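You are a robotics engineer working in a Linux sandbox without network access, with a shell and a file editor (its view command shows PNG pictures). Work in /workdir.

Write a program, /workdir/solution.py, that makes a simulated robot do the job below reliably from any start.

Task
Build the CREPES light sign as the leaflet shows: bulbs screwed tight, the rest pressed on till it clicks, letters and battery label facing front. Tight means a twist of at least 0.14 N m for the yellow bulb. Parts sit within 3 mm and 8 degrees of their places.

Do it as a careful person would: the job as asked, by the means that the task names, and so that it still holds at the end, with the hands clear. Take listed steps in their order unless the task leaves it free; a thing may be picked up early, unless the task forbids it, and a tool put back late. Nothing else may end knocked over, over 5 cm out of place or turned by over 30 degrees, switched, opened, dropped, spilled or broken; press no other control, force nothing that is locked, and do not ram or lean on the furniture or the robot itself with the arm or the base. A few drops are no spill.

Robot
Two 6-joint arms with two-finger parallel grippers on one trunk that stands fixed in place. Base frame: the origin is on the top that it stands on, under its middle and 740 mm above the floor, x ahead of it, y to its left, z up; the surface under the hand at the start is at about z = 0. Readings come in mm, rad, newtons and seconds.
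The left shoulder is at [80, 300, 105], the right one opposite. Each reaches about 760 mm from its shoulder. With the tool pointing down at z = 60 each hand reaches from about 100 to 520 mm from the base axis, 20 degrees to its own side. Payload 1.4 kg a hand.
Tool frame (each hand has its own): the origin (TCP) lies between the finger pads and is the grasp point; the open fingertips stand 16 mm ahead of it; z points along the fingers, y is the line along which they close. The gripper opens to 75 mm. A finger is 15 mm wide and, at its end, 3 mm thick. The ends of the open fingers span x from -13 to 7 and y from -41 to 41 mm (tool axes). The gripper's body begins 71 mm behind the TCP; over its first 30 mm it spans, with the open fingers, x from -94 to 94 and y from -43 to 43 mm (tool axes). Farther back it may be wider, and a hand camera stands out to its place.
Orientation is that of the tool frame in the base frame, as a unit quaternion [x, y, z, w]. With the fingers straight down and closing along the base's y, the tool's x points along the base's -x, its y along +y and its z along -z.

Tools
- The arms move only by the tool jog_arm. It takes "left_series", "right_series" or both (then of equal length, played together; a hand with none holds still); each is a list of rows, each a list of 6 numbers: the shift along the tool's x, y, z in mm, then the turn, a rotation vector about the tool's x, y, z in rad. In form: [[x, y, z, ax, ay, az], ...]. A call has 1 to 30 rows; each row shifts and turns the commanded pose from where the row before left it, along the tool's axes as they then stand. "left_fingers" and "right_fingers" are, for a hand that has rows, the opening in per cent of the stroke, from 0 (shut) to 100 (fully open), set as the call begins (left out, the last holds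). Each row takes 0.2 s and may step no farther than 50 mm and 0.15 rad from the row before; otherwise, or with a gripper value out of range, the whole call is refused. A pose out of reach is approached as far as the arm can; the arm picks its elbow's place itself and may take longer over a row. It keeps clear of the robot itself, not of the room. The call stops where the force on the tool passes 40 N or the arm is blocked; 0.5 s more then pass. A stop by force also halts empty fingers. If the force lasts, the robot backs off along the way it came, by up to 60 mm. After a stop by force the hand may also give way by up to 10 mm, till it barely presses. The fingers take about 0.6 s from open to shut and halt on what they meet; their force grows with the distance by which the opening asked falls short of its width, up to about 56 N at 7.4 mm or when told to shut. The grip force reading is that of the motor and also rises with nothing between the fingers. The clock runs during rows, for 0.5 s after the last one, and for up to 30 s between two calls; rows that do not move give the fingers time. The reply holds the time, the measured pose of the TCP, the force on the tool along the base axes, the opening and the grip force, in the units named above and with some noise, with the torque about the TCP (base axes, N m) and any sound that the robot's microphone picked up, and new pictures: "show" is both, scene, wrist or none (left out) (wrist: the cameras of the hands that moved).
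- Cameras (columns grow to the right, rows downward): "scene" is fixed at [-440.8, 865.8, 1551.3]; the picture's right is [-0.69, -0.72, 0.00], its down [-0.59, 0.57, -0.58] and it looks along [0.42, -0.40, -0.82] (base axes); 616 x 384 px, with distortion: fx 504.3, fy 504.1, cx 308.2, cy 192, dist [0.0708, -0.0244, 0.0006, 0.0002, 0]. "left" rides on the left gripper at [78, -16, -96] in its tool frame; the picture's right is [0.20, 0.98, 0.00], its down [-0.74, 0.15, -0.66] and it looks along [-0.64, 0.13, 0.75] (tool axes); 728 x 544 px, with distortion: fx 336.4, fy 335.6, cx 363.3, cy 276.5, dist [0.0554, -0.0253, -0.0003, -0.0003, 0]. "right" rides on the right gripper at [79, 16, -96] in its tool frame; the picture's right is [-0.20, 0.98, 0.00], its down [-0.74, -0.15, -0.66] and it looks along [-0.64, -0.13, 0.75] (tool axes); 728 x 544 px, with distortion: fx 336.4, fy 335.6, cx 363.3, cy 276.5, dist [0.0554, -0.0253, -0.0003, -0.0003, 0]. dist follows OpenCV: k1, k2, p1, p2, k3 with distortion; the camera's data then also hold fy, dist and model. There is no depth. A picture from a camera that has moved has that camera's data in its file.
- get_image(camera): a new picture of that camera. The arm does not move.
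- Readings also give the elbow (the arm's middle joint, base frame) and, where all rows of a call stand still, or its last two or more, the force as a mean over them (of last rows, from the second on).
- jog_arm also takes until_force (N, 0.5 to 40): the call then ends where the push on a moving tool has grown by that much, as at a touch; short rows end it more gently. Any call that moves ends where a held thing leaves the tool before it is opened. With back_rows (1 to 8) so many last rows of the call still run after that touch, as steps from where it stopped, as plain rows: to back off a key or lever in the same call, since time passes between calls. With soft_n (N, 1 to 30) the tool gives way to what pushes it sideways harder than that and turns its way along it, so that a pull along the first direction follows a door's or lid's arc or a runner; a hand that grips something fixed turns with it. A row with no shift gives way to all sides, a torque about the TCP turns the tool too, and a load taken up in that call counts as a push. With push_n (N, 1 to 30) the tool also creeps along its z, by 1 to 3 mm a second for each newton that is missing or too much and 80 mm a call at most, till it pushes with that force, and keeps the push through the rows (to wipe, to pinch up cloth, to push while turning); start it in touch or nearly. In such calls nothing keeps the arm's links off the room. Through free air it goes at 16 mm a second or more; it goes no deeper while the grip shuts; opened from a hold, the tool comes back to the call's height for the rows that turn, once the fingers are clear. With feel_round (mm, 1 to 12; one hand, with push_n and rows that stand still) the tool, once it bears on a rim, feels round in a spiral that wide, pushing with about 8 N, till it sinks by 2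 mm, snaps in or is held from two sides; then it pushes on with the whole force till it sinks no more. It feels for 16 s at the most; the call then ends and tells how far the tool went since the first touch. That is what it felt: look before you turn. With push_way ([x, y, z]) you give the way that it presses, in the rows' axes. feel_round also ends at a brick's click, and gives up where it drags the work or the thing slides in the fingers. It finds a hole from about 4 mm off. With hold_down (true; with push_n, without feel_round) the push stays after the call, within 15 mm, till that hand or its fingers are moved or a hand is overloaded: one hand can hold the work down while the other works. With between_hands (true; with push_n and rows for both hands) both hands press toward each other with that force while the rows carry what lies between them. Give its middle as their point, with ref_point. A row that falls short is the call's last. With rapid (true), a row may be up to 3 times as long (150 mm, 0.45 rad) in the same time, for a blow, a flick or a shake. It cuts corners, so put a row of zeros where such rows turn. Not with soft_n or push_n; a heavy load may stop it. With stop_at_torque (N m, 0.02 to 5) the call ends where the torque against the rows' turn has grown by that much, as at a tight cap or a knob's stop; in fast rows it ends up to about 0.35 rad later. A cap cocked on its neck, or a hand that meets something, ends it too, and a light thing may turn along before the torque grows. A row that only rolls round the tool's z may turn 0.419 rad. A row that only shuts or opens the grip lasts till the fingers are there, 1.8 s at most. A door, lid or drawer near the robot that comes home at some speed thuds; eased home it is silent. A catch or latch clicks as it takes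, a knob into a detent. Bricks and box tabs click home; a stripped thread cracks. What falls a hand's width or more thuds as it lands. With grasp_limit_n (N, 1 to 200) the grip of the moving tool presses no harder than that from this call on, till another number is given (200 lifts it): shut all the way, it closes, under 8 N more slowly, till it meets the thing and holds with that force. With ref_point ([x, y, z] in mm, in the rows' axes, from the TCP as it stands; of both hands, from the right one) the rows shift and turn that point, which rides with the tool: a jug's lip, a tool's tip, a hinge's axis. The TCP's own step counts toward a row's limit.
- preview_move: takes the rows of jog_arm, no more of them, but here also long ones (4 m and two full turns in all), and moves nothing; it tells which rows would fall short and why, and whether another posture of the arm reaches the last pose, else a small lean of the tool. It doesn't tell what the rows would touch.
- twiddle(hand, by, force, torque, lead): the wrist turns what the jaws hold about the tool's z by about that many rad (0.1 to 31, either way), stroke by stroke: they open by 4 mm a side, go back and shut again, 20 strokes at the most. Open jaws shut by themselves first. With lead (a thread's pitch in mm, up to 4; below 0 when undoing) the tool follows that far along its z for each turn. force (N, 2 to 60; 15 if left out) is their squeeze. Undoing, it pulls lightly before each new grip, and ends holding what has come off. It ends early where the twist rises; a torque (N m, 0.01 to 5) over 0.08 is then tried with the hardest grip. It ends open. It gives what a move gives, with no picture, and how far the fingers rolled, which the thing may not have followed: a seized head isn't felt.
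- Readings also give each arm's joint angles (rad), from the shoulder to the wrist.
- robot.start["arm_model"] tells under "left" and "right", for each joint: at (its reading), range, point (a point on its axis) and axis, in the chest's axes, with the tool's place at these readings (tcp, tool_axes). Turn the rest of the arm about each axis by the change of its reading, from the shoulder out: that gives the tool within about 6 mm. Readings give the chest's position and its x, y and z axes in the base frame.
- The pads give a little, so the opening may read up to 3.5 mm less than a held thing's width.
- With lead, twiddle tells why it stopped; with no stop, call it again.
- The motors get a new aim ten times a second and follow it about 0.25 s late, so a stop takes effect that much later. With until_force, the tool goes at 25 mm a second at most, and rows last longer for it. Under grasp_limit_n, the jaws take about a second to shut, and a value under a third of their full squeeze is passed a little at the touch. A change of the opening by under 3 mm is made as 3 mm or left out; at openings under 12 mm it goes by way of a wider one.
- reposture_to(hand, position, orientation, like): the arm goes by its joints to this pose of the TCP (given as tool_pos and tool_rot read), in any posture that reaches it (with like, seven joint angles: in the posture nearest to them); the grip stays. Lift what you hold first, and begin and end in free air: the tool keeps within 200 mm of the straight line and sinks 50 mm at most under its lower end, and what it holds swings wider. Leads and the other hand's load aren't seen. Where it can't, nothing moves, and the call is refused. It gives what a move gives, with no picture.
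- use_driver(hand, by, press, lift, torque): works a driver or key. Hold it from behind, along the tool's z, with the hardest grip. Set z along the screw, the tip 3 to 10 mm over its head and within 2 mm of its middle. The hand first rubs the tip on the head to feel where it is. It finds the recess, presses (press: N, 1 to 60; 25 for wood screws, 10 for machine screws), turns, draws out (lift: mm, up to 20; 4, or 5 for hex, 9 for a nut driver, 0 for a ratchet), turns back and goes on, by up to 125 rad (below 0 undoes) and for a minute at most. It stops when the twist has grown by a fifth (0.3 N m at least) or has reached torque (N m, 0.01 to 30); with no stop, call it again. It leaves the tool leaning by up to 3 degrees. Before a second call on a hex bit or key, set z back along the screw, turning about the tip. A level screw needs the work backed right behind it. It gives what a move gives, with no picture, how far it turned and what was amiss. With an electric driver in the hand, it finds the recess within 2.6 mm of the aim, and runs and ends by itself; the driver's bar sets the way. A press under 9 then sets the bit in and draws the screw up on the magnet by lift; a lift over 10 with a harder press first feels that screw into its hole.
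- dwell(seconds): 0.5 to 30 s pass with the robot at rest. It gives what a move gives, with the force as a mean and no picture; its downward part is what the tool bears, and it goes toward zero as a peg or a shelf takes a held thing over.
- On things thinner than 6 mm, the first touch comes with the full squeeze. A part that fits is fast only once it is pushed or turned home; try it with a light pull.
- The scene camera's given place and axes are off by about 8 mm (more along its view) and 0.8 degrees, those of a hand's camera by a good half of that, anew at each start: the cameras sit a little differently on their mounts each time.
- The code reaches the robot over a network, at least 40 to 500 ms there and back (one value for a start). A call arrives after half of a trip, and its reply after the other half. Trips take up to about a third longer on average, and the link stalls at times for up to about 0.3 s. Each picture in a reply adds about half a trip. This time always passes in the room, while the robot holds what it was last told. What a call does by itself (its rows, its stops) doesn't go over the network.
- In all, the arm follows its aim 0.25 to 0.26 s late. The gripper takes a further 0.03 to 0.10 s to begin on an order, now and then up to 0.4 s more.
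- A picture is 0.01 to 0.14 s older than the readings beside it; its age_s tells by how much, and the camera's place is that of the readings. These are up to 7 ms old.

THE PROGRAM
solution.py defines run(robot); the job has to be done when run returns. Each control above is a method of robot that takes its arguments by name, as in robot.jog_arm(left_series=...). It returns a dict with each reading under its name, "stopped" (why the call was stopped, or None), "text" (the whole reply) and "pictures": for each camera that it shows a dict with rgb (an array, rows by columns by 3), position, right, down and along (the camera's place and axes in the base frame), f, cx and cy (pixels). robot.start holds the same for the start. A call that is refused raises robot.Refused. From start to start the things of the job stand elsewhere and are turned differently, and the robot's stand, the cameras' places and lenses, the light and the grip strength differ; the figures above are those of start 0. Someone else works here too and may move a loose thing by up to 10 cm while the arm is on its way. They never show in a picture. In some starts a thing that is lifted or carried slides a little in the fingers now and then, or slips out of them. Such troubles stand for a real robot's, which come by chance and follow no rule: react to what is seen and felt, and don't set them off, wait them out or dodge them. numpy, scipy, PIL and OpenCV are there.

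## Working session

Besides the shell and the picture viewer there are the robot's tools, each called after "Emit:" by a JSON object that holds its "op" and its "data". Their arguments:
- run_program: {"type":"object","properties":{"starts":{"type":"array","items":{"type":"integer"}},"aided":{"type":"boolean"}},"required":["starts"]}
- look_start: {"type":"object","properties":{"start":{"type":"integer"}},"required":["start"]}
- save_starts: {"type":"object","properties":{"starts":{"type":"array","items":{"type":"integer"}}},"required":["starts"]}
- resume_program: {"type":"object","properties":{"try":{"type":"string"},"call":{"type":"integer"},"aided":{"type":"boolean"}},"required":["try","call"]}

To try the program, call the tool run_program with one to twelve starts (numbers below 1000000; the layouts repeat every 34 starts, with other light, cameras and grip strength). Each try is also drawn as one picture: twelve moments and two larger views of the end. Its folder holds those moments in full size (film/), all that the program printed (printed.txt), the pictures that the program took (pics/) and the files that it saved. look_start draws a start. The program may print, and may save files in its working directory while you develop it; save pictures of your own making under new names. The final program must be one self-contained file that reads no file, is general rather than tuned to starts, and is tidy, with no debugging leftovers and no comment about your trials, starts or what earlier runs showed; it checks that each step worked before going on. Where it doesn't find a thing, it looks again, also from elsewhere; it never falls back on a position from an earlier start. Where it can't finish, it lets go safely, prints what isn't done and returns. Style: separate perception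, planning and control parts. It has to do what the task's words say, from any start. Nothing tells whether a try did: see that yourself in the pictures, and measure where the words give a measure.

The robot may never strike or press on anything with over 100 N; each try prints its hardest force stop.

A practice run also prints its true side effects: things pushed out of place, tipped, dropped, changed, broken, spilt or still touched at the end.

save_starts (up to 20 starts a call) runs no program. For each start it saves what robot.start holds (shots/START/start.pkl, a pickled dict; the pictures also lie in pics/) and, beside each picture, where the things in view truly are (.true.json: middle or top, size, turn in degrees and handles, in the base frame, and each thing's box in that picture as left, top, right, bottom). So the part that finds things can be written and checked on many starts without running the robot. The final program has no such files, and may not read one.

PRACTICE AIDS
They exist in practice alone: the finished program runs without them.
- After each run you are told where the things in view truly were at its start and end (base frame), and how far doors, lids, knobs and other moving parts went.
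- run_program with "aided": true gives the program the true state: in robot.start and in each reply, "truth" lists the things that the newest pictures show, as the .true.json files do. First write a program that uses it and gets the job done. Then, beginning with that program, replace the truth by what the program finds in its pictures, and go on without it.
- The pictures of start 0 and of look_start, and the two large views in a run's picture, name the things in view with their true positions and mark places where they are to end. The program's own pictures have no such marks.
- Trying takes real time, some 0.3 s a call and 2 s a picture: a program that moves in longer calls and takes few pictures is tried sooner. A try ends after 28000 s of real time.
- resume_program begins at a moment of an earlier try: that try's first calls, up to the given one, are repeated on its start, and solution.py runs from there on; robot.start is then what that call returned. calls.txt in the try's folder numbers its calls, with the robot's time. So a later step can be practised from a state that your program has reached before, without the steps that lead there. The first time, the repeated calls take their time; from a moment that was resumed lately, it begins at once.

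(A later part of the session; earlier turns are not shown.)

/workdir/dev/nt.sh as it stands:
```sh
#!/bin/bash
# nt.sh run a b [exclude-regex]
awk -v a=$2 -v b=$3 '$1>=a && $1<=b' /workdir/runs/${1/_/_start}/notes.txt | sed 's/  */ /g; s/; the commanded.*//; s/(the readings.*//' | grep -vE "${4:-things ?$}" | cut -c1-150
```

Emit:
{"op": "run_program", "data": {"starts": [135,117,114,106,108,110,112,116,118,109,113,120], "aided": false}}

```text
start 135: the program ran to its end; ended at 1233 s after 378 calls; force stops 0; side effects: none; picture: runs/018_start135/film.png
truly, at the start (base frame, mm): sign base middle [257.0, -71.0, 37.0], turned -75.0 degrees; yellow bulb middle [538.0, -314.0, 37.0], turned -110.0 degrees; yellow bulb middle [610.0, -340.0, 37.0], turned -110.0 degrees; yellow bulb middle [512.0, -386.0, 37.0], turned -110.0 degrees; yellow bulb middle [584.0, -412.0, 37.0], turned -110.0 degrees; dimmer knob middle [396.0, -373.0, 11.0], turned 100.0 degrees; battery pack middle [195.0, -354.0, 14.0], turned 71.0 degrees; letter c block middle [610.0, 429.0, 13.0], turned 73.0 degrees; letter r block middle [613.0, 302.0, 13.0], turned -127.0 degrees; letter e block middle [484.0, 318.0, 13.0], turned 179.0 degrees; letter p block middle [332.0, 425.0, 13.0], turned 178.0 degrees; letter e block middle [241.0, 240.0, 13.0], turned -36.0 degrees; letter s block middle [499.0, 72.0, 13.0], turned -67.0 degrees; bulb block middle [561.0, -363.0, 11.0], turned -110.0 degrees; lid middle [757.0, 470.0, 154.0], turned -96.0 degrees; coffee jar middle [757.0, 470.0, 82.0], turned -96.0 degrees
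truly, at the end (base frame, mm): sign base middle [257.0, -72.0, 37.0], turned -75.0 degrees; yellow bulb middle [209.0, -48.0, 63.0], turned -36.0 degrees; yellow bulb middle [246.0, -186.0, 63.0], turned -7.0 degrees; yellow bulb middle [190.0, 22.0, 63.0], turned -21.0 degrees; yellow bulb middle [227.0, -117.0, 63.0], turned 8.0 degrees; dimmer knob middle [172.0, 87.0, 44.0], turned 174.0 degrees; battery pack middle [265.0, -255.0, 68.0], turned -75.0 degrees; letter c block middle [259.0, 90.0, 105.0], turned -75.0 degrees; letter r block middle [276.0, 30.0, 106.0], turned -76.0 degrees; letter e block middle [324.0, -150.0, 106.0], turned -75.0 degrees; letter p block middle [308.0, -90.0, 106.0], turned -75.0 degrees; letter e block middle [292.0, -30.0, 106.0], turned -75.0 degrees; letter s block middle [341.0, -210.0, 106.0], turned -75.0 degrees
378 1233s real 2290.80 cpu 196.57 1 prints, last: ['The sign is built.']

start 117: the program ran to its end; ended at 1335 s after 412 calls; force stops 0; side effects: none; picture: runs/018_start117/film.png
truly, at the start (base frame, mm): sign base middle [236.0, -20.0, 37.0], turned 59.0 degrees; yellow bulb middle [523.0, -274.0, 37.0], turned -106.0 degrees; yellow bulb middle [596.0, -295.0, 37.0], turned -106.0 degrees; yellow bulb middle [502.0, -347.0, 37.0], turned -106.0 degrees; yellow bulb middle [575.0, -368.0, 37.0], turned -106.0 degrees; dimmer knob middle [482.0, -448.0, 11.0], turned -149.0 degrees; battery pack middle [342.0, -337.0, 14.0], turned -1.0 degrees; letter c block middle [269.0, 287.0, 13.0], turned 172.0 degrees; letter r block middle [237.0, 474.0, 13.0], turned -15.0 degrees; letter e block middle [490.0, 442.0, 13.0], turned 106.0 degrees; letter p block middle [569.0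, 273.0, 13.0], turned -68.0 degrees; letter e block middle [481.0, 346.0, 13.0], turned -61.0 degrees; letter s block middle [493.0, 174.0, 13.0], turned 73.0 degrees; bulb block middle [549.0, -321.0, 11.0], turned -106.0 degrees; coffee jar middle [707.0, 520.0, 82.0], turned -96.0 degrees; leaflet middle [661.0, 0.0, 133.0], turned -90.0 degrees
truly, at the end (base frame, mm): sign base middle [236.0, -21.0, 37.0], turned 59.0 degrees; yellow bulb middle [215.0, -134.0, 63.0], turned 13.0 degrees; yellow bulb middle [326.0, 51.0, 63.0], turned -61.0 degrees; dimmer knob middle [180.0, -191.0, 44.0], turned -179.0 degrees; battery pack middle [362.0, 112.0, 68.0], turned 59.0 degrees; letter c block middle [117.0, -130.0, 105.0], turned 59.0 degrees; letter e block middle [245.0, 82.0, 106.0], turned 59.0 degrees; letter p block middle [213.0, 29.0, 106.0], turned 59.0 degrees; letter e block middle [181.0, -24.0, 106.0], turned 59.0 degrees; letter s block middle [277.0, 135.0, 106.0], turned 59.0 degrees
412 1334s real 2667.68 cpu 252.88 2 prints, last: ['The sign is built.']

start 114: the program ran to its end; ended at 1880 s after 546 calls; force stops 0; side effects: none; picture: runs/018_start114/film.png
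truly, at the start (base frame, mm): sign base middle [320.0, 65.0, 37.0], turned 89.0 degrees; yellow bulb middle [449.0, -305.0, 37.0], turned -78.0 degrees; yellow bulb middle [524.0, -289.0, 37.0], turned -78.0 degrees; yellow bulb middle [465.0, -379.0, 37.0], turned -78.0 degrees; yellow bulb middle [539.0, -364.0, 37.0], turned -78.0 degrees; dimmer knob middle [323.0, -210.0, 11.0], turned 156.0 degrees; battery pack middle [220.0, -215.0, 14.0], turned 32.0 degrees; letter c block middle [247.0, 366.0, 13.0], turned 151.0 degrees; letter r block middle [629.0, 348.0, 13.0], turned 20.0 degrees; letter e block middle [471.0, 429.0, 13.0], turned -118.0 degrees; letter p block middle [632.0, 492.0, 13.0], turned -100.0 degrees; letter e block middle [339.0, 522.0, 13.0], turned 147.0 degrees; letter s block middle [451.0, 513.0, 13.0], turned -145.0 degrees; bulb block middle [494.0, -334.0, 11.0], turned -78.0 degrees; leaflet middle [584.0, 28.0, 133.0], turned -74.0 degrees; sugar box middle [757.0, -470.0, 27.0], turned -95.0 degrees
truly, at the end (base frame, mm): sign base middle [320.0, 64.0, 37.0], turned 89.0 degrees; yellow bulb middle [361.0, 172.0, 63.0], turned 74.0 degrees; yellow bulb middle [359.0, 28.0, 63.0], turned -46.0 degrees; yellow bulb middle [360.0, 100.0, 63.0], turned -31.0 degrees; yellow bulb middle [358.0, -44.0, 63.0], turned 98.0 degrees; battery pack middle [362.0, 243.0, 68.0], turned 90.0 degrees; letter c block middle [273.0, -90.0, 105.0], turned 89.0 degrees; letter r block middle [274.0, -28.0, 106.0], turned 90.0 degrees; letter e block middle [276.0, 158.0, 106.0], turned 89.0 degrees; letter p block middle [275.0, 96.0, 106.0], turned 89.0 degrees; letter e block middle [274.0, 34.0, 106.0], turned 90.0 degrees; letter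 s block middle [277.0, 220.0, 106.0], turned 89.0 degrees
546 1880s real 3677.98 cpu 627.98 9 prints, last: ['The sign is built.']

start 106: the program ran to its end; ended at 1412 s after 430 calls; force stops 0; side effects: none; picture: runs/018_start106/film.png
truly, at the start (base frame, mm): sign base middle [412.0, -150.0, 37.0], turned -90.0 degrees; yellow bulb middle [344.0, -412.0, 37.0], turned -103.0 degrees; yellow bulb middle [418.0, -429.0, 37.0], turned -103.0 degrees; yellow bulb middle [328.0, -486.0, 37.0], turned -103.0 degrees; yellow bulb middle [402.0, -503.0, 37.0], turned -103.0 degrees; dimmer knob middle [568.0, -603.0, 11.0], turned -24.0 degrees; battery pack middle [543.0, -169.0, 14.0], turned -112.0 degrees; letter c block middle [430.0, 344.0, 13.0], turned -8.0 degrees; letter r block middle [302.0, 325.0, 13.0], turned -59.0 degrees; letter e block middle [347.0, 182.0, 13.0], turned -85.0 degrees; letter p block middle [543.0, 313.0, 13.0], turned 13.0 degrees; letter e block middle [237.0, -13.0, 13.0], turned 110.0 degrees; letter s block middle [200.0, 149.0, 13.0], turned 18.0 degrees; bulb block middle [373.0, -457.0, 11.0], turned -103.0 degrees; lid middle [757.0, 370.0, 154.0], turned -96.0 degrees; coffee jar middle [757.0, 370.0, 82.0], turned -96.0 degrees
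truly, at the end (base frame, mm): sign base middle [412.0, -150.0, 37.0], turned -90.0 degrees; yellow bulb middle [372.0, -42.0, 63.0], turned 109.0 degrees; yellow bulb middle [372.0, -186.0, 63.0], turned 138.0 degrees; yellow bulb middle [372.0, -114.0, 63.0], turned -176.0 degrees; yellow bulb middle [372.0, -258.0, 63.0], turned 140.0 degrees; dimmer knob middle [372.0, 25.0, 44.0], turned 38.0 degrees; battery pack middle [372.0, -329.0, 68.0], turned -89.0 degrees; letter c block middle [457.0, 5.0, 105.0], turned -90.0 degrees; letter r block middle [457.0, -57.0, 106.0], turned -90.0 degrees; letter e block middle [457.0, -119.0, 106.0], turned -90.0 degrees; letter p block middle [457.0, -181.0, 106.0], turned -90.0 degrees; letter e block middle [457.0, -243.0, 106.0], turned -90.0 degrees; letter s block middle [457.0, -305.0, 106.0], turned -90.0 degrees; bulb block middle [373.0, -457.0, 11.0], turned -103.0 degrees
430 1412s real 2756.74 cpu 261.55 1 prints, last: ['The sign is built.']

start 108: the program ran to its end; ended at 1825 s after 503 calls; force stops 0; side effects: none; picture: runs/018_start108/film.png
truly, at the start (base frame, mm): sign base middle [366.0, -89.0, 37.0], turned 5.0 degrees; yellow bulb middle [405.0, -246.0, 37.0], turned -108.0 degrees; yellow bulb middle [478.0, -269.0, 37.0], turned -108.0 degrees; yellow bulb middle [382.0, -318.0, 37.0], turned -108.0 degrees; yellow bulb middle [454.0, -342.0, 37.0], turned -108.0 degrees; dimmer knob middle [374.0, -412.0, 11.0], turned -174.0 degrees; battery pack middle [585.0, -398.0, 14.0], turned -52.0 degrees; letter c block middle [427.0, 269.0, 13.0], turned 59.0 degrees; letter r block middle [350.0, 95.0, 13.0], turned 143.0 degrees; letter e block middle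 [435.0, 116.0, 13.0], turned 8.0 degrees; letter p block middle [547.0, 108.0, 13.0], turned 166.0 degrees; letter e block middle [571.0, 271.0, 13.0], turned -171.0 degrees; letter s block middle [425.0, 405.0, 13.0], turned 27.0 degrees; bulb block middle [430.0, -294.0, 11.0], turned -108.0 degrees; leaflet middle [715.0, -45.0, 133.0], turned -89.0 degrees; coffee jar middle [757.0, 470.0, 82.0], turned -96.0 degrees
truly, at the end (base frame, mm): sign base middle [366.0, -90.0, 37.0], turned 5.0 degrees; yellow bulb middle [477.0, -120.0, 63.0], turned -116.0 degrees; yellow bulb middle [405.0, -126.0, 63.0], turned 33.0 degrees; dimmer knob middle [195.0, -145.0, 44.0], turned 176.0 degrees; battery pack middle [547.0, -114.0, 68.0], turned 4.0 degrees; letter c block middle [340.0, 166.0, 13.0], turned -27.0 degrees; letter e block middle [331.0, -48.0, 106.0], turned 5.0 degrees; letter p block middle [393.0, -42.0, 106.0], turned 6.0 degrees; letter e block middle [455.0, -37.0, 106.0], turned 5.0 degrees; letter s block middle [346.0, 105.0, 23.0], turned -145.0 degrees; leaflet middle [715.0, -45.0, 133.0], turned -89.0 degrees; bulb block middle [430.0, -294.0, 11.0], turned -108.0 degrees
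503 1825s real 3694.36 cpu 723.96 62 prints, last: ['CAP']

start 110: the program ran to its end; ended at 1350 s after 444 calls; force stops 0; side effects: none; picture: runs/018_start110/film.png
truly, at the start (base frame, mm): sign base middle [353.0, 65.0, 37.0], turned -89.0 degrees; yellow bulb middle [482.0, -203.0, 37.0], turned -80.0 degrees; yellow bulb middle [557.0, -190.0, 37.0], turned -80.0 degrees; yellow bulb middle [495.0, -278.0, 37.0], turned -80.0 degrees; yellow bulb middle [570.0, -265.0, 37.0], turned -80.0 degrees; dimmer knob middle [298.0, -298.0, 11.0], turned -129.0 degrees; battery pack middle [161.0, 31.0, 14.0], turned 2.0 degrees; letter c block middle [465.0, 443.0, 13.0], turned -23.0 degrees; letter r block middle [496.0, 221.0, 13.0], turned -135.0 degrees; letter e block middle [106.0, 450.0, 13.0], turned -125.0 degrees; letter p block middle [298.0, 486.0, 13.0], turned -67.0 degrees; letter e block middle [573.0, 409.0, 13.0], turned 81.0 degrees; letter s block middle [364.0, 362.0, 13.0], turned 89.0 degrees; bulb block middle [526.0, -234.0, 11.0], turned -80.0 degrees; leaflet middle [670.0, 90.0, 133.0], turned -89.0 degrees; sugar box middle [707.0, -420.0, 27.0], turned -95.0 degrees
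truly, at the end (base frame, mm): sign base middle [352.0, 65.0, 37.0], turned -89.0 degrees; yellow bulb middle [315.0, -44.0, 63.0], turned -49.0 degrees; yellow bulb middle [310.0, 172.0, 63.0], turned 11.0 degrees; dimmer knob middle [309.0, 239.0, 44.0], turned -81.0 degrees; battery pack middle [316.0, -115.0, 68.0], turned -88.0 degrees; letter c block middle [394.0, 221.0, 105.0], turned -89.0 degrees; letter r block middle [395.0, 159.0, 106.0], turned -88.0 degrees; letter e block middle [400.0, -27.0, 106.0], turned -89.0 degrees; letter e block middle [397.0, 97.0, 106.0], turned -89.0 degrees; letter s block middle [401.0, -89.0, 106.0], turned -89.0 degrees
444 1350s real 2616.93 cpu 269.83 2 prints, last: ['The sign is built.']

start 112: the program ran to its end; ended at 1192 s after 418 calls; force stops 0; side effects: none; picture: runs/018_start112/film.png
truly, at the start (base frame, mm): sign base middle [322.0, -9.0, 37.0], turned -43.0 degrees; yellow bulb middle [439.0, -250.0, 37.0], turned -101.0 degrees; yellow bulb middle [514.0, -265.0, 37.0], turned -101.0 degrees; yellow bulb middle [425.0, -325.0, 37.0], turned -101.0 degrees; yellow bulb middle [499.0, -340.0, 37.0], turned -101.0 degrees; dimmer knob middle [504.0, -422.0, 11.0], turned 40.0 degrees; battery pack middle [317.0, -302.0, 14.0], turned -166.0 degrees; letter c block middle [334.0, 420.0, 13.0], turned 100.0 degrees; letter r block middle [454.0, 479.0, 13.0], turned -6.0 degrees; letter e block middle [599.0, 338.0, 13.0], turned -91.0 degrees; letter p block middle [213.0, 265.0, 13.0], turned -106.0 degrees; letter e block middle [386.0, 324.0, 13.0], turned -66.0 degrees; letter s block middle [213.0, 536.0, 13.0], turned 21.0 degrees; bulb block middle [469.0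, -295.0, 11.0], turned -101.0 degrees; sugar box middle [707.0, -470.0, 27.0], turned -95.0 degrees; leaflet middle [667.0, -5.0, 133.0], turned -93.0 degrees
truly, at the end (base frame, mm): sign base middle [322.0, -9.0, 37.0], turned -43.0 degrees; yellow bulb middle [374.0, -112.0, 63.0], turned 96.0 degrees; yellow bulb middle [321.0, -63.0, 63.0], turned -98.0 degrees; dimmer knob middle [166.0, 81.0, 44.0], turned -34.0 degrees; battery pack middle [425.0, -160.0, 68.0], turned -43.0 degrees; letter c block middle [239.0, 130.0, 105.0], turned -43.0 degrees; letter r block middle [284.0, 87.0, 106.0], turned -43.0 degrees; letter e block middle [420.0, -39.0, 106.0], turned -43.0 degrees; letter s block middle [466.0, -81.0, 106.0], turned -43.0 degrees; bulb block middle [469.0, -295.0, 11.0], turned -101.0 degrees
418 1192s real 2411.02 cpu 214.63 4 prints, last: ['The sign is built.']

start 116: the program ran to its end; ended at 1600 s after 478 calls; force stops 0; side effects: none; picture: runs/018_start116/film.png
truly, at the start (base frame, mm): sign base middle [412.0, 50.0, 37.0], turned -90.0 degrees; yellow bulb middle [440.0, -307.0, 37.0], turned -71.0 degrees; yellow bulb middle [512.0, -282.0, 37.0], turned -71.0 degrees; yellow bulb middle [465.0, -379.0, 37.0], turned -71.0 degrees; yellow bulb middle [537.0, -354.0, 37.0], turned -71.0 degrees; dimmer knob middle [637.0, -270.0, 11.0], turned 137.0 degrees; battery pack middle [263.0, -211.0, 14.0], turned -36.0 degrees; letter c block middle [450.0, 500.0, 13.0], turned 119.0 degrees; letter r block middle [552.0, 27.0, 13.0], turned 175.0 degrees; letter e block middle [287.0, 381.0, 13.0], turned 88.0 degrees; letter p block middle [209.0, 308.0, 13.0], turned 89.0 degrees; letter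 e block middle [234.0, 72.0, 13.0], turned -68.0 degrees; letter s block middle [664.0, 367.0, 13.0], turned 96.0 degrees; bulb block middle [489.0, -330.0, 11.0], turned -71.0 degrees; sugar box middle [757.0, -470.0, 27.0], turned -95.0 degrees; leaflet middle [716.0, 31.0, 133.0], turned -87.0 degrees
truly, at the end (base frame, mm): sign base middle [412.0, 50.0, 37.0], turned -90.0 degrees; yellow bulb middle [372.0, 158.0, 63.0], turned 3.0 degrees; yellow bulb middle [372.0, 14.0, 63.0], turned 124.0 degrees; yellow bulb middle [372.0, 86.0, 63.0], turned -26.0 degrees; yellow bulb middle [372.0, -58.0, 63.0], turned 109.0 degrees; dimmer knob middle [372.0, 225.0, 44.0], turned -48.0 degrees; battery pack middle [372.0, -129.0, 68.0], turned -90.0 degrees; letter c block middle [457.0, 205.0, 105.0], turned -90.0 degrees; letter r block middle [457.0, 143.0, 106.0], turned -90.0 degrees; letter e block middle [457.0, -43.0, 106.0], turned -90.0 degrees; letter p block middle [457.0, 19.0, 106.0], turned -90.0 degrees; letter e block middle [457.0, 81.0, 106.0], turned -90.0 degrees; letter s block middle [457.0, -105.0, 106.0], turned -90.0 degrees; bulb block middle [489.0, -330.0, 11.0], turned -71.0 degrees
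478 1600s real 3379.31 cpu 550.89 5 prints, last: ['The sign is built.']

start 118: the program ran to its end; ended at 1678 s after 450 calls; force stops 0; side effects: none; picture: runs/018_start118/film.png
truly, at the start (base frame, mm): sign base middle [467.0, 17.0, 37.0], turned -99.0 degrees; yellow bulb middle [437.0, -292.0, 37.0], turned -64.0 degrees; yellow bulb middle [505.0, -258.0, 37.0], turned -64.0 degrees; yellow bulb middle [471.0, -360.0, 37.0], turned -64.0 degrees; yellow bulb middle [539.0, -326.0, 37.0], turned -64.0 degrees; dimmer knob middle [297.0, 16.0, 11.0], turned -115.0 degrees; battery pack middle [393.0, -444.0, 14.0], turned -100.0 degrees; letter c block middle [501.0, 326.0, 13.0], turned 22.0 degrees; letter r block middle [200.0, 87.0, 13.0], turned -150.0 degrees; letter e block middle [390.0, 470.0, 13.0], turned 10.0 degrees; letter p block middle [614.0, 335.0, 13.0], turned 93.0 degrees; letter e block middle [245.0, 258.0, 13.0], turned 37.0 degrees; letter s block middle [369.0, 335.0, 13.0], turned -14.0 degrees; bulb block middle [488.0, -309.0, 11.0], turned -64.0 degrees; leaflet middle [699.0, -5.0, 133.0], turned -90.0 degrees; lid middle [757.0, 520.0, 154.0], turned -96.0 degrees
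truly, at the end (base frame, mm): sign base middle [467.0, 17.0, 37.0], turned -99.0 degrees; yellow bulb middle [444.0, 130.0, 63.0], turned 0.0 degrees; yellow bulb middle [422.0, -12.0, 63.0], turned -135.0 degrees; yellow bulb middle [433.0, 59.0, 63.0], turned -48.0 degrees; yellow bulb middle [410.0, -83.0, 63.0], turned 61.0 degrees; dimmer knob middle [454.0, 197.0, 44.0], turned 54.0 degrees; battery pack middle [399.0, -153.0, 68.0], turned -99.0 degrees; letter c block middle [535.0, 164.0, 105.0], turned -99.0 degrees; letter r block middle [526.0, 102.0, 106.0], turned -99.0 degrees; letter e block middle [497.0, -81.0, 106.0], turned -99.0 degrees; letter p block middle [506.0, -20.0, 106.0], turned -99.0 degrees; letter e block middle [516.0, 41.0, 106.0], turned -99.0 degrees; letter s block middle [487.0, -143.0, 106.0], turned -99.0 degrees; bulb block middle [488.0, -309.0, 11.0], turned -63.0 degrees
450 1678s real 3242.62 cpu 491.26 3 prints, last: ['The sign is built.']

start 109: the program ran to its end; ended at 1302 s after 430 calls; force stops 0; side effects: none; picture: runs/018_start109/film.png
truly, at the start (base frame, mm): sign base middle [331.0, 15.0, 37.0], turned -171.0 degrees; yellow bulb middle [527.0, -215.0, 37.0], turned -115.0 degrees; yellow bulb middle [596.0, -247.0, 37.0], turned -115.0 degrees; yellow bulb middle [495.0, -284.0, 37.0], turned -115.0 degrees; yellow bulb middle [564.0, -316.0, 37.0], turned -115.0 degrees; dimmer knob middle [360.0, -179.0, 11.0], turned -165.0 degrees; battery pack middle [269.0, -349.0, 14.0], turned 23.0 degrees; letter c block middle [421.0, 393.0, 13.0], turned 60.0 degrees; letter r block middle [521.0, 223.0, 13.0], turned 28.0 degrees; letter e block middle [540.0,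 409.0, 13.0], turned 80.0 degrees; letter p block middle [640.0, 429.0, 13.0], turned 4.0 degrees; letter e block middle [318.0, 460.0, 13.0], turned -14.0 degrees; letter s block middle [354.0, 197.0, 13.0], turned -78.0 degrees; bulb block middle [546.0, -266.0, 11.0], turned -115.0 degrees; leaflet middle [708.0, 95.0, 133.0], turned -94.0 degrees; sugar box middle [757.0, -420.0, 27.0], turned -95.0 degrees
truly, at the end (base frame, mm): sign base middle [331.0, 16.0, 37.0], turned -171.0 degrees; yellow bulb middle [218.0, 39.0, 63.0], turned 58.0 degrees; dimmer knob middle [498.0, 82.0, 44.0], turned 111.0 degrees; battery pack middle [148.0, 29.0, 68.0], turned -171.0 degrees; letter c block middle [491.0, -5.0, 105.0], turned -172.0 degrees; letter r block middle [430.0, -15.0, 106.0], turned -171.0 degrees; letter e block middle [246.0, -43.0, 106.0], turned -171.0 degrees; letter e block middle [369.0, -24.0, 106.0], turned -171.0 degrees
430 1302s real 2572.68 cpu 283.32 1 prints, last: ['The sign is built.']

start 113: the program ran to its end; ended at 1386 s after 436 calls; force stops 0; side effects: none; picture: runs/018_start113/film.png
truly, at the start (base frame, mm): sign base middle [400.0, 77.0, 37.0], turned -91.0 degrees; yellow bulb middle [475.0, -202.0, 37.0], turned -125.0 degrees; yellow bulb middle [537.0, -246.0, 37.0], turned -125.0 degrees; yellow bulb middle [431.0, -264.0, 37.0], turned -125.0 degrees; yellow bulb middle [493.0, -308.0, 37.0], turned -125.0 degrees; battery pack middle [242.0, -124.0, 14.0], turned -19.0 degrees; letter c block middle [637.0, 363.0, 13.0], turned -153.0 degrees; letter r block middle [311.0, 495.0, 13.0], turned -39.0 degrees; letter e block middle [449.0, 371.0, 13.0], turned -9.0 degrees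; letter p block middle [544.0, 273.0, 13.0], turned 104.0 degrees; letter e block middle [282.0, 375.0, 13.0], turned 4.0 degrees; letter s block middle [171.0, 400.0, 13.0], turned 42.0 degrees; bulb block middle [484.0, -255.0, 11.0], turned -125.0 degrees; sugar box middle [757.0, -470.0, 27.0], turned -95.0 degrees; leaflet middle [697.0, -3.0, 133.0], turned -89.0 degrees
truly, at the end (base frame, mm): sign base middle [400.0, 76.0, 37.0], turned -91.0 degrees; yellow bulb middle [360.0, 113.0, 63.0], turned -95.0 degrees; yellow bulb middle [361.0, 185.0, 63.0], turned -6.0 degrees; yellow bulb middle [359.0, 41.0, 63.0], turned -124.0 degrees; dimmer knob middle [361.0, 252.0, 44.0], turned -53.0 degrees; letter c block middle [446.0, 231.0, 105.0], turned -91.0 degrees; letter r block middle [445.0, 169.0, 106.0], turned -91.0 degrees; letter e block middle [444.0, -17.0, 106.0], turned -90.0 degrees; letter p block middle [444.0, 45.0, 106.0], turned -90.0 degrees; letter e block middle [445.0, 107.0, 106.0], turned -90.0 degrees; letter s block middle [443.0, -79.0, 106.0], turned -91.0 degrees
436 1386s real 2678.94 cpu 285.16 1 prints, last: ['The sign is built.']

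start 120: the program ran to its end; ended at 1509 s after 459 calls; force stops 0; side effects: none; picture: runs/018_start120/film.png
truly, at the start (base frame, mm): sign base middle [323.0, -23.0, 37.0], turned 172.0 degrees; yellow bulb middle [444.0, -374.0, 37.0], turned -109.0 degrees; yellow bulb middle [516.0, -399.0, 37.0], turned -109.0 degrees; yellow bulb middle [419.0, -446.0, 37.0], turned -109.0 degrees; yellow bulb middle [491.0, -471.0, 37.0], turned -109.0 degrees; dimmer knob middle [435.0, -287.0, 11.0], turned -71.0 degrees; battery pack middle [237.0, -186.0, 14.0], turned -99.0 degrees; letter c block middle [527.0, 420.0, 13.0], turned -171.0 degrees; letter r block middle [270.0, 337.0, 13.0], turned -133.0 degrees; letter e block middle [408.0, 312.0, 13.0], turned 150.0 degrees; letter p block middle [571.0, 231.0, 13.0], turned -49.0 degrees; letter e block middle [271.0, 173.0, 13.0], turned -36.0 degrees; letter s block middle [417.0, 151.0, 13.0], turned 147.0 degrees; bulb block middle [468.0, -423.0, 11.0], turned -109.0 degrees; lid middle [757.0, 470.0, 154.0], turned -96.0 degrees; coffee jar middle [757.0, 470.0, 82.0], turned -96.0 degrees
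truly, at the end (base frame, mm): sign base middle [323.0, -22.0, 37.0], turned 172.0 degrees; yellow bulb middle [293.0, 22.0, 63.0], turned -118.0 degrees; yellow bulb middle [222.0, 33.0, 63.0], turned -11.0 degrees; yellow bulb middle [364.0, 12.0, 63.0], turned -27.0 degrees; yellow bulb middle [436.0, 1.0, 63.0], turned 3.0 degrees; dimmer knob middle [502.0, -9.0, 44.0], turned -123.0 degrees; letter c block middle [470.0, -90.0, 105.0], turned 171.0 degrees; letter r block middle [408.0, -81.0, 106.0], turned 171.0 degrees; letter e block middle [347.0, -72.0, 106.0], turned 172.0 degrees; letter p block middle [286.0, -62.0, 106.0], turned 172.0 degrees; letter e block middle [224.0, -53.0, 106.0], turned 172.0 degrees; letter s block middle [163.0, -44.0, 106.0], turned 172.0 degrees; bulb block middle [468.0, -423.0, 11.0], turned -109.0 degrees
459 1509s real 3019.40 cpu 327.50 4 prints, last: ['The sign is built.']
```

```bash
cd /workdir; cp solution.py runs/sol018.py; for r in runs/018_*; do echo "== $r"; grep "PRINT\|FAILED" $r/notes.txt | cut -c1-130 | awk '{k=$0; sub(/^[0-9]+ [0-9]+s /,"",k); if(k!=l) print; l=k}' | head -16; done
```

```text
== runs/018_start106
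430 1412s PRINT The sign is built.
== runs/018_start108
232 728s PRINT battery: the battery was not gripped
293 963s PRINT letter 1 (C): the C slipped out of the fingers
354 1300s FAILED letter 1 (C)
366 1357s PRINT letter 2 (R): the R was not gripped
422 1534s PRINT letter 1 (C): no way was found to bring the C to its place
422 1534s FAILED letter 1 (C)
498 1777s PRINT letter 6 (S): the S slipped out of the fingers
503 1825s PRINT letter 6 (S): no way was found to bring the S to its place
503 1825s FAILED letter 6 (S)
503 1825s PRINT letter 6 (S): no way was found to bring the S to its place
503 1825s FAILED letter 6 (S)
== runs/018_start109
430 1302s PRINT The sign is built.
== runs/018_start110
285 847s PRINT letter 2 (R): the R was not gripped
444 1350s PRINT The sign is built.
== runs/018_start112
344 1019s PRINT letter 5 (E): a move was cut short: something is in the way
347 1024s PRINT E: a move was cut short: left hand out of reach, approached as far as the arm can
396 1142s PRINT letter 6 (S): the S could not be lined up
418 1192s PRINT The sign is built.
== runs/018_start113
436 1386s PRINT The sign is built.
== runs/018_start114
271 856s PRINT battery: the battery was not gripped
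305 967s PRINT letter 1 (C): the C slipped out of the fingers
335 1100s PRINT letter 2 (R): no free way for the left arm
406 1354s PRINT letter 4 (P): the P slipped out of the fingers
446 1514s PRINT letter 5 (E): the E slipped out of the fingers
500 1703s PRINT letter 6 (S): the S was not gripped
513 1740s PRINT letter 6 (S): the S slipped out of the fingers
546 1880s PRINT The sign is built.
== runs/018_start116
235 716s PRINT battery: the battery slipped out of the fingers
289 946s PRINT letter 1 (C): a move was cut short: something is in the way
341 1120s PRINT letter 3 (E): the E slipped out of the fingers
393 1361s PRINT letter 4 (P): a move was cut short: something is in the way
478 1600s PRINT The sign is built.
== runs/018_start117
215 685s PRINT battery: the battery was not gripped
412 1334s PRINT The sign is built.
== runs/018_start118
389 1368s PRINT letter 5 (E): the E slipped out of the fingers
429 1589s PRINT letter 6 (S): the S slipped out of the fingers
450 1678s PRINT The sign is built.
== runs/018_start120
164 517s PRINT bulb 4: the bulb does not lie as was thought
222 690s PRINT knob: no way was found to bring the knob to its place
275 901s PRINT battery: the battery was not gripped
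459 1509s PRINT The sign is built.
== runs/018_start135
378 1233s PRINT The sign is built.
```

View /workdir/runs/018_start108/film.png

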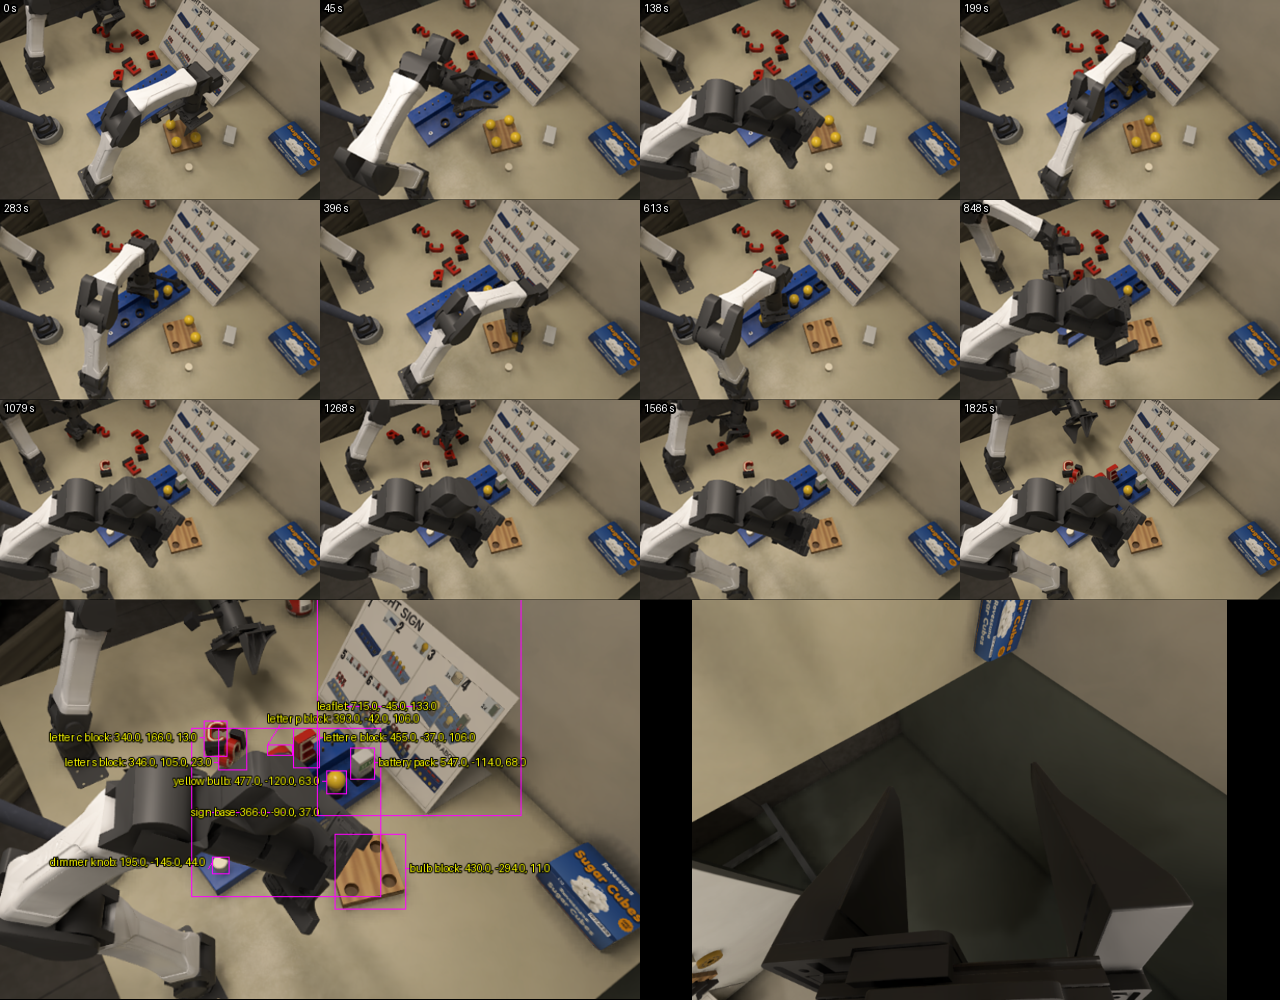

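```bash
cd /workdir; dev/nt.sh 018_108 280 366 "head pan" | cut -c1-190 | awk '{k=$0; sub(/^[0-9]+ [0-9]+s /,"",k); if(k!=l) print; l=k}' | head -130
```

```text
280 918s put
280 918s PLAN letter 1 (C) [198. 61. 13.] l/60>[280. 20. 0.]u r/7>[208. -64. 62.]u cpu 5.4
281 926s sight C 0.77 165 [1. 2.4 1.3 0.1 0.4 0.1]
284 932s took 44.20 [ 0. 0. -0.5 0. -0. 0. ] F [-0.5, 0.8, 0.6]
285 938s held SLID [ 3.4 -2. 2.4 -2.1 1.1 9.8] gap 41.50 64 0.15/34 0.68/154
288 946s put
288 946s PLAN letter 1 (C) [281. 19. 43.] r/7>[208. -64. 62.]u cpu 1.5
290 955s sight C 0.83 158 [-1.3 1. 0.4 0.6 -0.3 3.6]
292 960s took 19.30 [ 1.3 0. -1.7 0. -0.1 0. ] F [-0.2, 0.2, -0.2]
293 963s REPLY stopped in row 9 (right hand): the held thing left the tool
293 963s PRINT letter 1 (C): the C slipped out of the fingers
294 966s look 273.00 ('right', [244.0, 39.0, 353.0])
294 966s tumbled? [363. 143. 20.] None
294 966s things
296 998s look 273.00 ('left', [268.0, 90.0, 346.0])
296 998s tumbled? [341. 146. 20.] C [349. 139. 25.] tilt 97 low 6 ASKEW
297 1024s look 240.00 ('left', [341.0, 255.0, 282.0])
298 1031s look 240.00 ('left', [345.0, 231.0, 233.0])
298 1031s FALLEN C [345. 140. 22.] tilt 98 low 3 ASKEW was C [349. 139. 25.] tilt 97 low 6 ASKEW 
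298 1031s things C(345,140)0.4*
298 1031s PLAN letter 1 (C) [345. 140. 22.] cpu 2.2
298 1031s DRAG C [345. 140. 22.] False None cpu 0.0
298 1031s ASIDE R [352. 88. 13.] l>[311. 398. 16.]
300 1069s sight R 0.57 166 [-2. 0.6 -1.4 0.1 1. -0.1]
302 1075s took 49.50 [-1.4 0. -1.4 -0. 0. -0. ] F [-0.1, 0.5, 2.7]
303 1079s held SLID [ 2.2 0.2 12. 0.2 -9.5 -0.3] gap 49.50 11 0.18/51 0.55/155
306 1085s put
306 1085s PLAN letter 1 (C) [345. 140. 22.] cpu 2.5
306 1085s DRAG C [345. 140. 22.] False None cpu 0.0
306 1085s ASIDE E [436. 110. 13.] None
306 1085s DRAG E [436. 110. 13.] False left [23. 33. 0.] 0 cpu 1.3
307 1092s sight E 0.84 230 [ 4.9 -0.5 -1.1 0.4 -2.9 0.2]
308 1097s FORCE [-2.5, -3.5, 15.0] drag
309 1098s sight E 0.88 239 [-2.9 -0.1 0.5 0.4 0.3 -0. ]
309 1098s dragged to [452. 140. 13.]
309 1098s PLAN letter 1 (C) [345. 140. 22.] cpu 2.0
309 1098s DRAG C [345. 140. 22.] False None cpu 0.0
309 1098s ASIDE E [452. 140. 13.] None
309 1098s DRAG E [452. 140. 13.] False left [-6. 40. 0.] 0 cpu 1.1
310 1105s sight E 0.82 218 [ 1. 0.8 1.9 0.3 -0.5 0.1]
311 1109s FORCE [2.0, -3.7, 14.8] drag
312 1111s sight E 0.83 218 [-1.4 0.4 -0.9 0.4 0.4 -0. ]
312 1111s dragged to [446. 180. 13.]
312 1111s PLAN letter 1 (C) [345. 140. 22.] cpu 2.5
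312 1111s DRAG C [345. 140. 22.] False None cpu 0.0
312 1111s ASIDE E [446. 180. 13.] None
312 1111s DRAG E [446. 180. 13.] False left [18. 36. 0.] 0 cpu 1.6
313 1119s sight E 0.86 235 [-1.2 -0.4 -0.4 0.3 0.2 0. ]
314 1124s FORCE [-3.7, -3.2, 13.4] drag
315 1126s sight E 0.87 233 [-2.8 0.1 0.4 0.4 -0.1 0.1]
315 1126s dragged to [455. 212. 13.]
315 1126s PLAN letter 1 (C) [345. 140. 22.] cpu 2.4
315 1126s DRAG C [345. 140. 22.] False None cpu 0.0
315 1126s ASIDE E [455. 212. 13.] None
315 1126s DRAG E [455. 212. 13.] False left [20. 35. 0.] 0 cpu 1.8
316 1132s sight E 0.85 230 [-0. -0.1 1.6 0.1 -0.1 0.1]
318 1139s sight E 0.84 232 [-4.2 -0.2 2.6 0.2 0.1 0.1]
318 1139s dragged to [467. 241. 13.]
318 1139s PLAN letter 1 (C) [345. 140. 22.] cpu 2.0
318 1139s DRAG C [345. 140. 22.] False None cpu 0.0
318 1139s ASIDE E [467. 241. 13.] None
318 1139s DRAG E [467. 241. 13.] False left [23. 33. 0.] 0 cpu 1.9
319 1146s sight E 0.84 230 [-0.4 0.2 0.9 0.4 0.3 0.2]
321 1152s sight E 0.86 232 [-4.8 -0. 0.8 0.5 0.7 -0. ]
321 1152s dragged to [482. 271. 13.]
321 1152s PLAN letter 1 (C) [345. 140. 22.] cpu 2.3
321 1152s DRAG C [345. 140. 22.] False None cpu 0.0
321 1152s ASIDE P [523. 164. 13.] None
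321 1152s DRAG P [523. 164. 13.] False left [-40. -1. 0.] 0 cpu 1.4
322 1161s sight P 0.89 240 [ 1.4 -0.1 -0.9 -0.3 0.3 -0.1]
324 1167s sight P 0.84 238 [-5.4 -0.4 -1.5 -0.2 -0.3 -0.1]
324 1167s dragged to [492. 161. 13.]
324 1167s PLAN letter 1 (C) [345. 140. 22.] cpu 2.3
324 1167s DRAG C [345. 140. 22.] False None cpu 0.0
324 1167s ASIDE P [492. 161. 13.] None
324 1167s DRAG P [492. 161. 13.] False left [-39. 9. 0.] 0 cpu 1.7
325 1174s sight P 0.95 208 [ 1.2 -0.4 0.5 -0.1 -0. 0.1]
326 1178s FORCE [5.5, 2.1, 14.0] drag
327 1180s sight P 0.97 198 [-2.6 -0.6 -1.9 -0.2 -0.2 -0. ]
327 1180s dragged to [461. 163. 13.]
327 1180s PLAN letter 1 (C) [345. 140. 22.] cpu 2.0
327 1180s DRAG C [345. 140. 22.] False None cpu 0.0
327 1180s ASIDE P [461. 163. 13.] None
327 1180s DRAG P [461. 163. 13.] False left [40. 0. 0.] 0 cpu 1.5
328 1188s sight P 0.91 217 [ 1.4 -0.2 0.1 -0.2 -0.2 0.1]
330 1194s sight P 0.89 217 [-1. 0.1 -2.7 -0.1 -0.3 0. ]
330 1194s dragged to [493. 161. 13.]
330 1194s PLAN letter 1 (C) [345. 140. 22.] cpu 2.2
330 1194s DRAG C [345. 140. 22.] False None cpu 0.0
330 1194s ASIDE P [493. 161. 13.] None
330 1194s DRAG P [493. 161. 13.] False left [-40. 2. 0.] 0 cpu 1.6
331 1201s sight P 0.98 207 [-0.4 -0.2 1.3 -0.2 0.4 -0. ]
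333 1207s sight P 0.94 200 [-4.2 0.1 -2.5 -0.2 0.1 -0.1]
333 1207s dragged to [460. 159. 13.]
333 1207s PLAN letter 1 (C) [345. 140. 22.] cpu 2.4
333 1207s DRAG C [345. 140. 22.] False None cpu 0.0
333 1207s ASIDE P [460. 159. 13.] None
333 1207s DRAG P [460. 159. 13.] False left [40. 2. 0.] 0 cpu 1.6
334 1215s sight P 0.91 218 [ 1.6 -0.5 -0.2 -0.1 -0.3 0.2]
336 1221s sight P 0.87 217 [ 0.6 -0. -1.6 -0.2 -0. 0.1]
336 1221s dragged to [490. 159. 13.]
336 1221s PLAN letter 1 (C) [345. 140. 22.] cpu 1.7
336 1221s DRAG C [345. 140. 22.] False None cpu 0.0
336 1221s ASIDE P [490. 159. 13.] None
336 1221s DRAG P [490. 159. 13.] False left [-39. 8. 0.] 0 cpu 1.4
337 1228s sight P 0.95 203 [-0.6 -0.3 -0. -0.1 0.2 0. ]
338 1232s FORCE [4.5, 0.6, 13.5] drag
339 1234s sight P 0.93 198 [-4.5 -0.5 -2.8 -0.2 0. 0.2]
339 1234s dragged to [459. 161. 13.]
339 1234s PLAN letter 1 (C) [345. 140. 22.] cpu 2.0
339 1234s DRAG C [345. 140. 22.] False None cpu 0.0
339 1234s ASIDE P [459. 161. 13.] None
339 1234s DRAG P [459. 161. 13.] False left [40. 4. 0.] 0 cpu 1.4
340 1241s sight P 0.91 218 [ 0.9 -0.2 0.6 -0. -0.1 0.1]
341 1245s FORCE [-5.3, 0.9, 13.1] drag
342 1247s sight P 0.88 214 [ 1.1 0.5 -1.6 -0.1 0. -0. ]
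342 1247s dragged to [488. 164. 13.]
342 1247s PLAN letter 1 (C) [345. 140. 22.] cpu 2.5
342 1247s DRAG C [345. 140. 22.] False None cpu 0.0
342 1247s ASIDE P [488. 164. 13.] None
342 1247s DRAG P [488. 164. 13.] False left [-40. 3. 0.] 0 cpu 1.4
343 1255s sight P 0.97 204 [-0.7 -0.2 0.1 -0.2 0.3 0. ]
344 1259s FORCE [5.0, 1.2, 15.1] drag
345 1261s sight P 0.95 203 [-5.5 -0.2 -2.1 -0.2 0.1 -0.1]
345 1261s dragged to [460. 162. 13.]
345 1261s PLAN letter 1 (C) [345. 140. 22.] cpu 2.2
345 1261s DRAG C [345. 140. 22.] False None cpu 0.0
345 1261s ASIDE P [460. 162. 13.] None
345 1261s DRAG P [460. 162. 13.] False left [39. 9. 0.] 0 cpu 1.5
346 1268s sight P 0.89 217 [ 1.7 -0.3 -0.2 0. -0.2 0.2]
```

```bash
cd /workdir; f(){ echo "== $1"; dev/nt.sh 018_$1 $2 $3 "head pan" | cut -c1-200; }; f 108 228 236; f 114 267 275; f 117 211 219; f 120 271 279; f 110 281 289; f 108 362 370; f 114 496 504
```

```text
== 108
228 720s sight battery 1.00 84 [-0.6 -3.2 -2.9 0.2 -0.5 0.3]
229 722s WAIT 1.00/84
229 722s sight battery 1.00 84 [-0.4 -3.2 -2.8 0.2 -0.5 0.3]
230 726s REPLY stopped in row 5 (left hand): the force on the tool changed by as much as was asked
232 728s PRINT battery: the battery was not gripped
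232 728s PLAN battery [202. 55. 15.] l/42>[240. 40. 1.]u r/32>[ 547. -123. 30.]u cpu 6.5
233 740s sight battery 0.93 74 [-0.5 2. 5.9 0.7 0.7 -0. ]
235 745s took 39.60 [ 1.8 0. 1.2 -0. 0.3 0. ] F [0.1, -0.9, 0.1]
== 114
267 849s sight battery 0.73 83 [-6.8 -4.1 -4.3 -0. -0. -0.7]
268 851s WAIT 0.73/83
268 851s sight battery 0.73 83 [-6.7 -4. -4.4 -0. -0.1 -0.7]
269 854s REPLY stopped in row 6 (right hand): the force on the tool changed by as much as was asked
271 856s PRINT battery: the battery was not gripped
271 856s PLAN battery [ 295. -246. 15.] r/70>[160. 120. 1.]u l/8>[357. 252. 30.]u cpu 12.7
272 870s sight battery 0.99 62 [ 1.2 -3. 0.6 -0. -0.1 0. ]
274 874s took 39.80 [0. 0. 0.8 0. 0.1 0. ] F [1.0, 0.1, 2.4]
== 117
211 670s DONE knob
211 670s PLAN battery [ 339. -338. 15.] r/55>[400. 0. 1.]u l/8>[359. 109. 30.]u cpu 5.2
212 679s sight battery 0.98 112 [-0.9 -1.8 -7.1 0.1 -2.3 -0.5]
213 683s REPLY stopped in row 6 (right hand): the force on the tool changed by as much as was asked
215 685s PRINT battery: the battery was not gripped
215 685s PLAN battery [ 341. -345. 15.] r/60>[360. -80. 1.]u l/8>[359. 109. 30.]u cpu 5.4
216 692s sight battery 0.95 59 [ 1.5 0.4 1.1 -0. -0.2 0. ]
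218 697s took 39.50 [-0.2 0. 0.6 0. 0.4 0. ] F [-0.9, -0.9, 0.4]
219 702s held [ 0.5 -0.3 -1.4 -0.5 0.1 0.3] gap 39.50 1 0.92/57 0.92/57
== 120
271 893s sight battery 0.93 106 [-6.1 -4.4 -7.3 -0. 0.1 0.1]
272 896s WAIT 0.93/106
272 896s sight battery 0.92 105 [-6.3 -4.4 -7.3 -0.1 0.2 0.1]
273 899s REPLY stopped in row 7 (right hand): the force on the tool changed by as much as was asked
275 901s PRINT battery: the battery was not gripped
275 901s PLAN battery [ 266. -328. 15.] r/60>[ 340. -240. 1.]u r/0>[148. 41. 30.]u cpu 4.2
276 907s sight battery 1.00 46 [ 2.2 -0.1 1.6 -0. -0.2 0. ]
278 911s took 39.60 [-0.5 0. 0.4 0. 0.2 0. ] F [1.3, 3.0, 1.0]
279 917s held [ 0.4 -0. -0.8 0.2 0.5 -0.3] gap 39.60 1 0.88/56 0.88/56
== 110
281 833s DONE letter 1 (C)
281 833s PLAN letter 2 (R) [509. 343. 13.] l/55>[460. 400. 0.]u l/14>[394. 161. 62.]u cpu 6.0
282 842s sight R 0.74 181 [ 1.6 -2.5 -0.2 -0.5 -0.1 -0. ]
283 845s FORCE [-2.7, 3.3, 13.9] take
285 847s PRINT letter 2 (R): the R was not gripped
285 847s PLAN letter 2 (R) [509. 342. 13.] l/65>[440. 480. 0.]u l/7>[394. 161. 62.]u cpu 6.1
286 855s sight R 0.76 197 [ 0.6 -1.7 0.2 -0.4 -0.1 0.1]
289 860s took 45.00 [-0.6 0. -0.6 0. -0.2 -0. ] F [-0.6, -0.2, 1.1]
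== 108
362 1339s put
362 1339s PLAN letter 2 (R) [280. 359. 13.] l/55>[240. 60. 0.]u r/7>[270. -59. 62.]u cpu 6.0
363 1352s sight R 0.81 193 [ 3.7 2.9 1.4 0.4 -0.5 -0.6]
364 1354s REPLY the left forearm leant on something, up to 21 N
365 1355s REPLY the left forearm leant on something, up to 21 N
366 1357s REPLY the left forearm leant on something, up to 21 N
366 1357s PRINT letter 2 (R): the R was not gripped
366 1357s PLAN letter 2 (R) [283. 357. 13.] l/60>[240. 60. 0.]u r/7>[270. -59. 62.]u cpu 7.2
367 1365s sight R 0.80 185 [-1. 2. -1.3 0.1 0.4 -0.5]
370 1371s took 45.40 [ 0.7 0. -0.6 0. -0.2 -0. ] F [0.5, -0.7, -0.4]
== 114
496 1699s REPLY left hand out of reach, approached as far as the arm can: row 5 (row 5: the arm would meet the robot's body; short by 5.0 mm and 0.0 r
497 1700s REPLY left hand out of reach, approached as far as the arm can: row 1 (row 1: the arm would meet the robot's body; short by 7.0 mm and 0.017
498 1701s REPLY left hand out of reach, approached as far as the arm can: row 1 (row 1: the arm would meet the robot's body; short by 7.0 mm and 0.017
500 1703s PRINT letter 6 (S): the S was not gripped
500 1703s PLAN letter 6 (S) [158. 42. 13.] l/65>[180. 520. 0.]u l/7>[273. 225. 62.]u cpu 5.5
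501 1710s sight S 0.75 190 [ 0.4 2.1 -0.6 0.1 -0. 0.4]
504 1715s took 42.00 [ 1.4 0. -0.4 -0. -0.1 -0. ] F [0.5, 2.0, 1.5]
```

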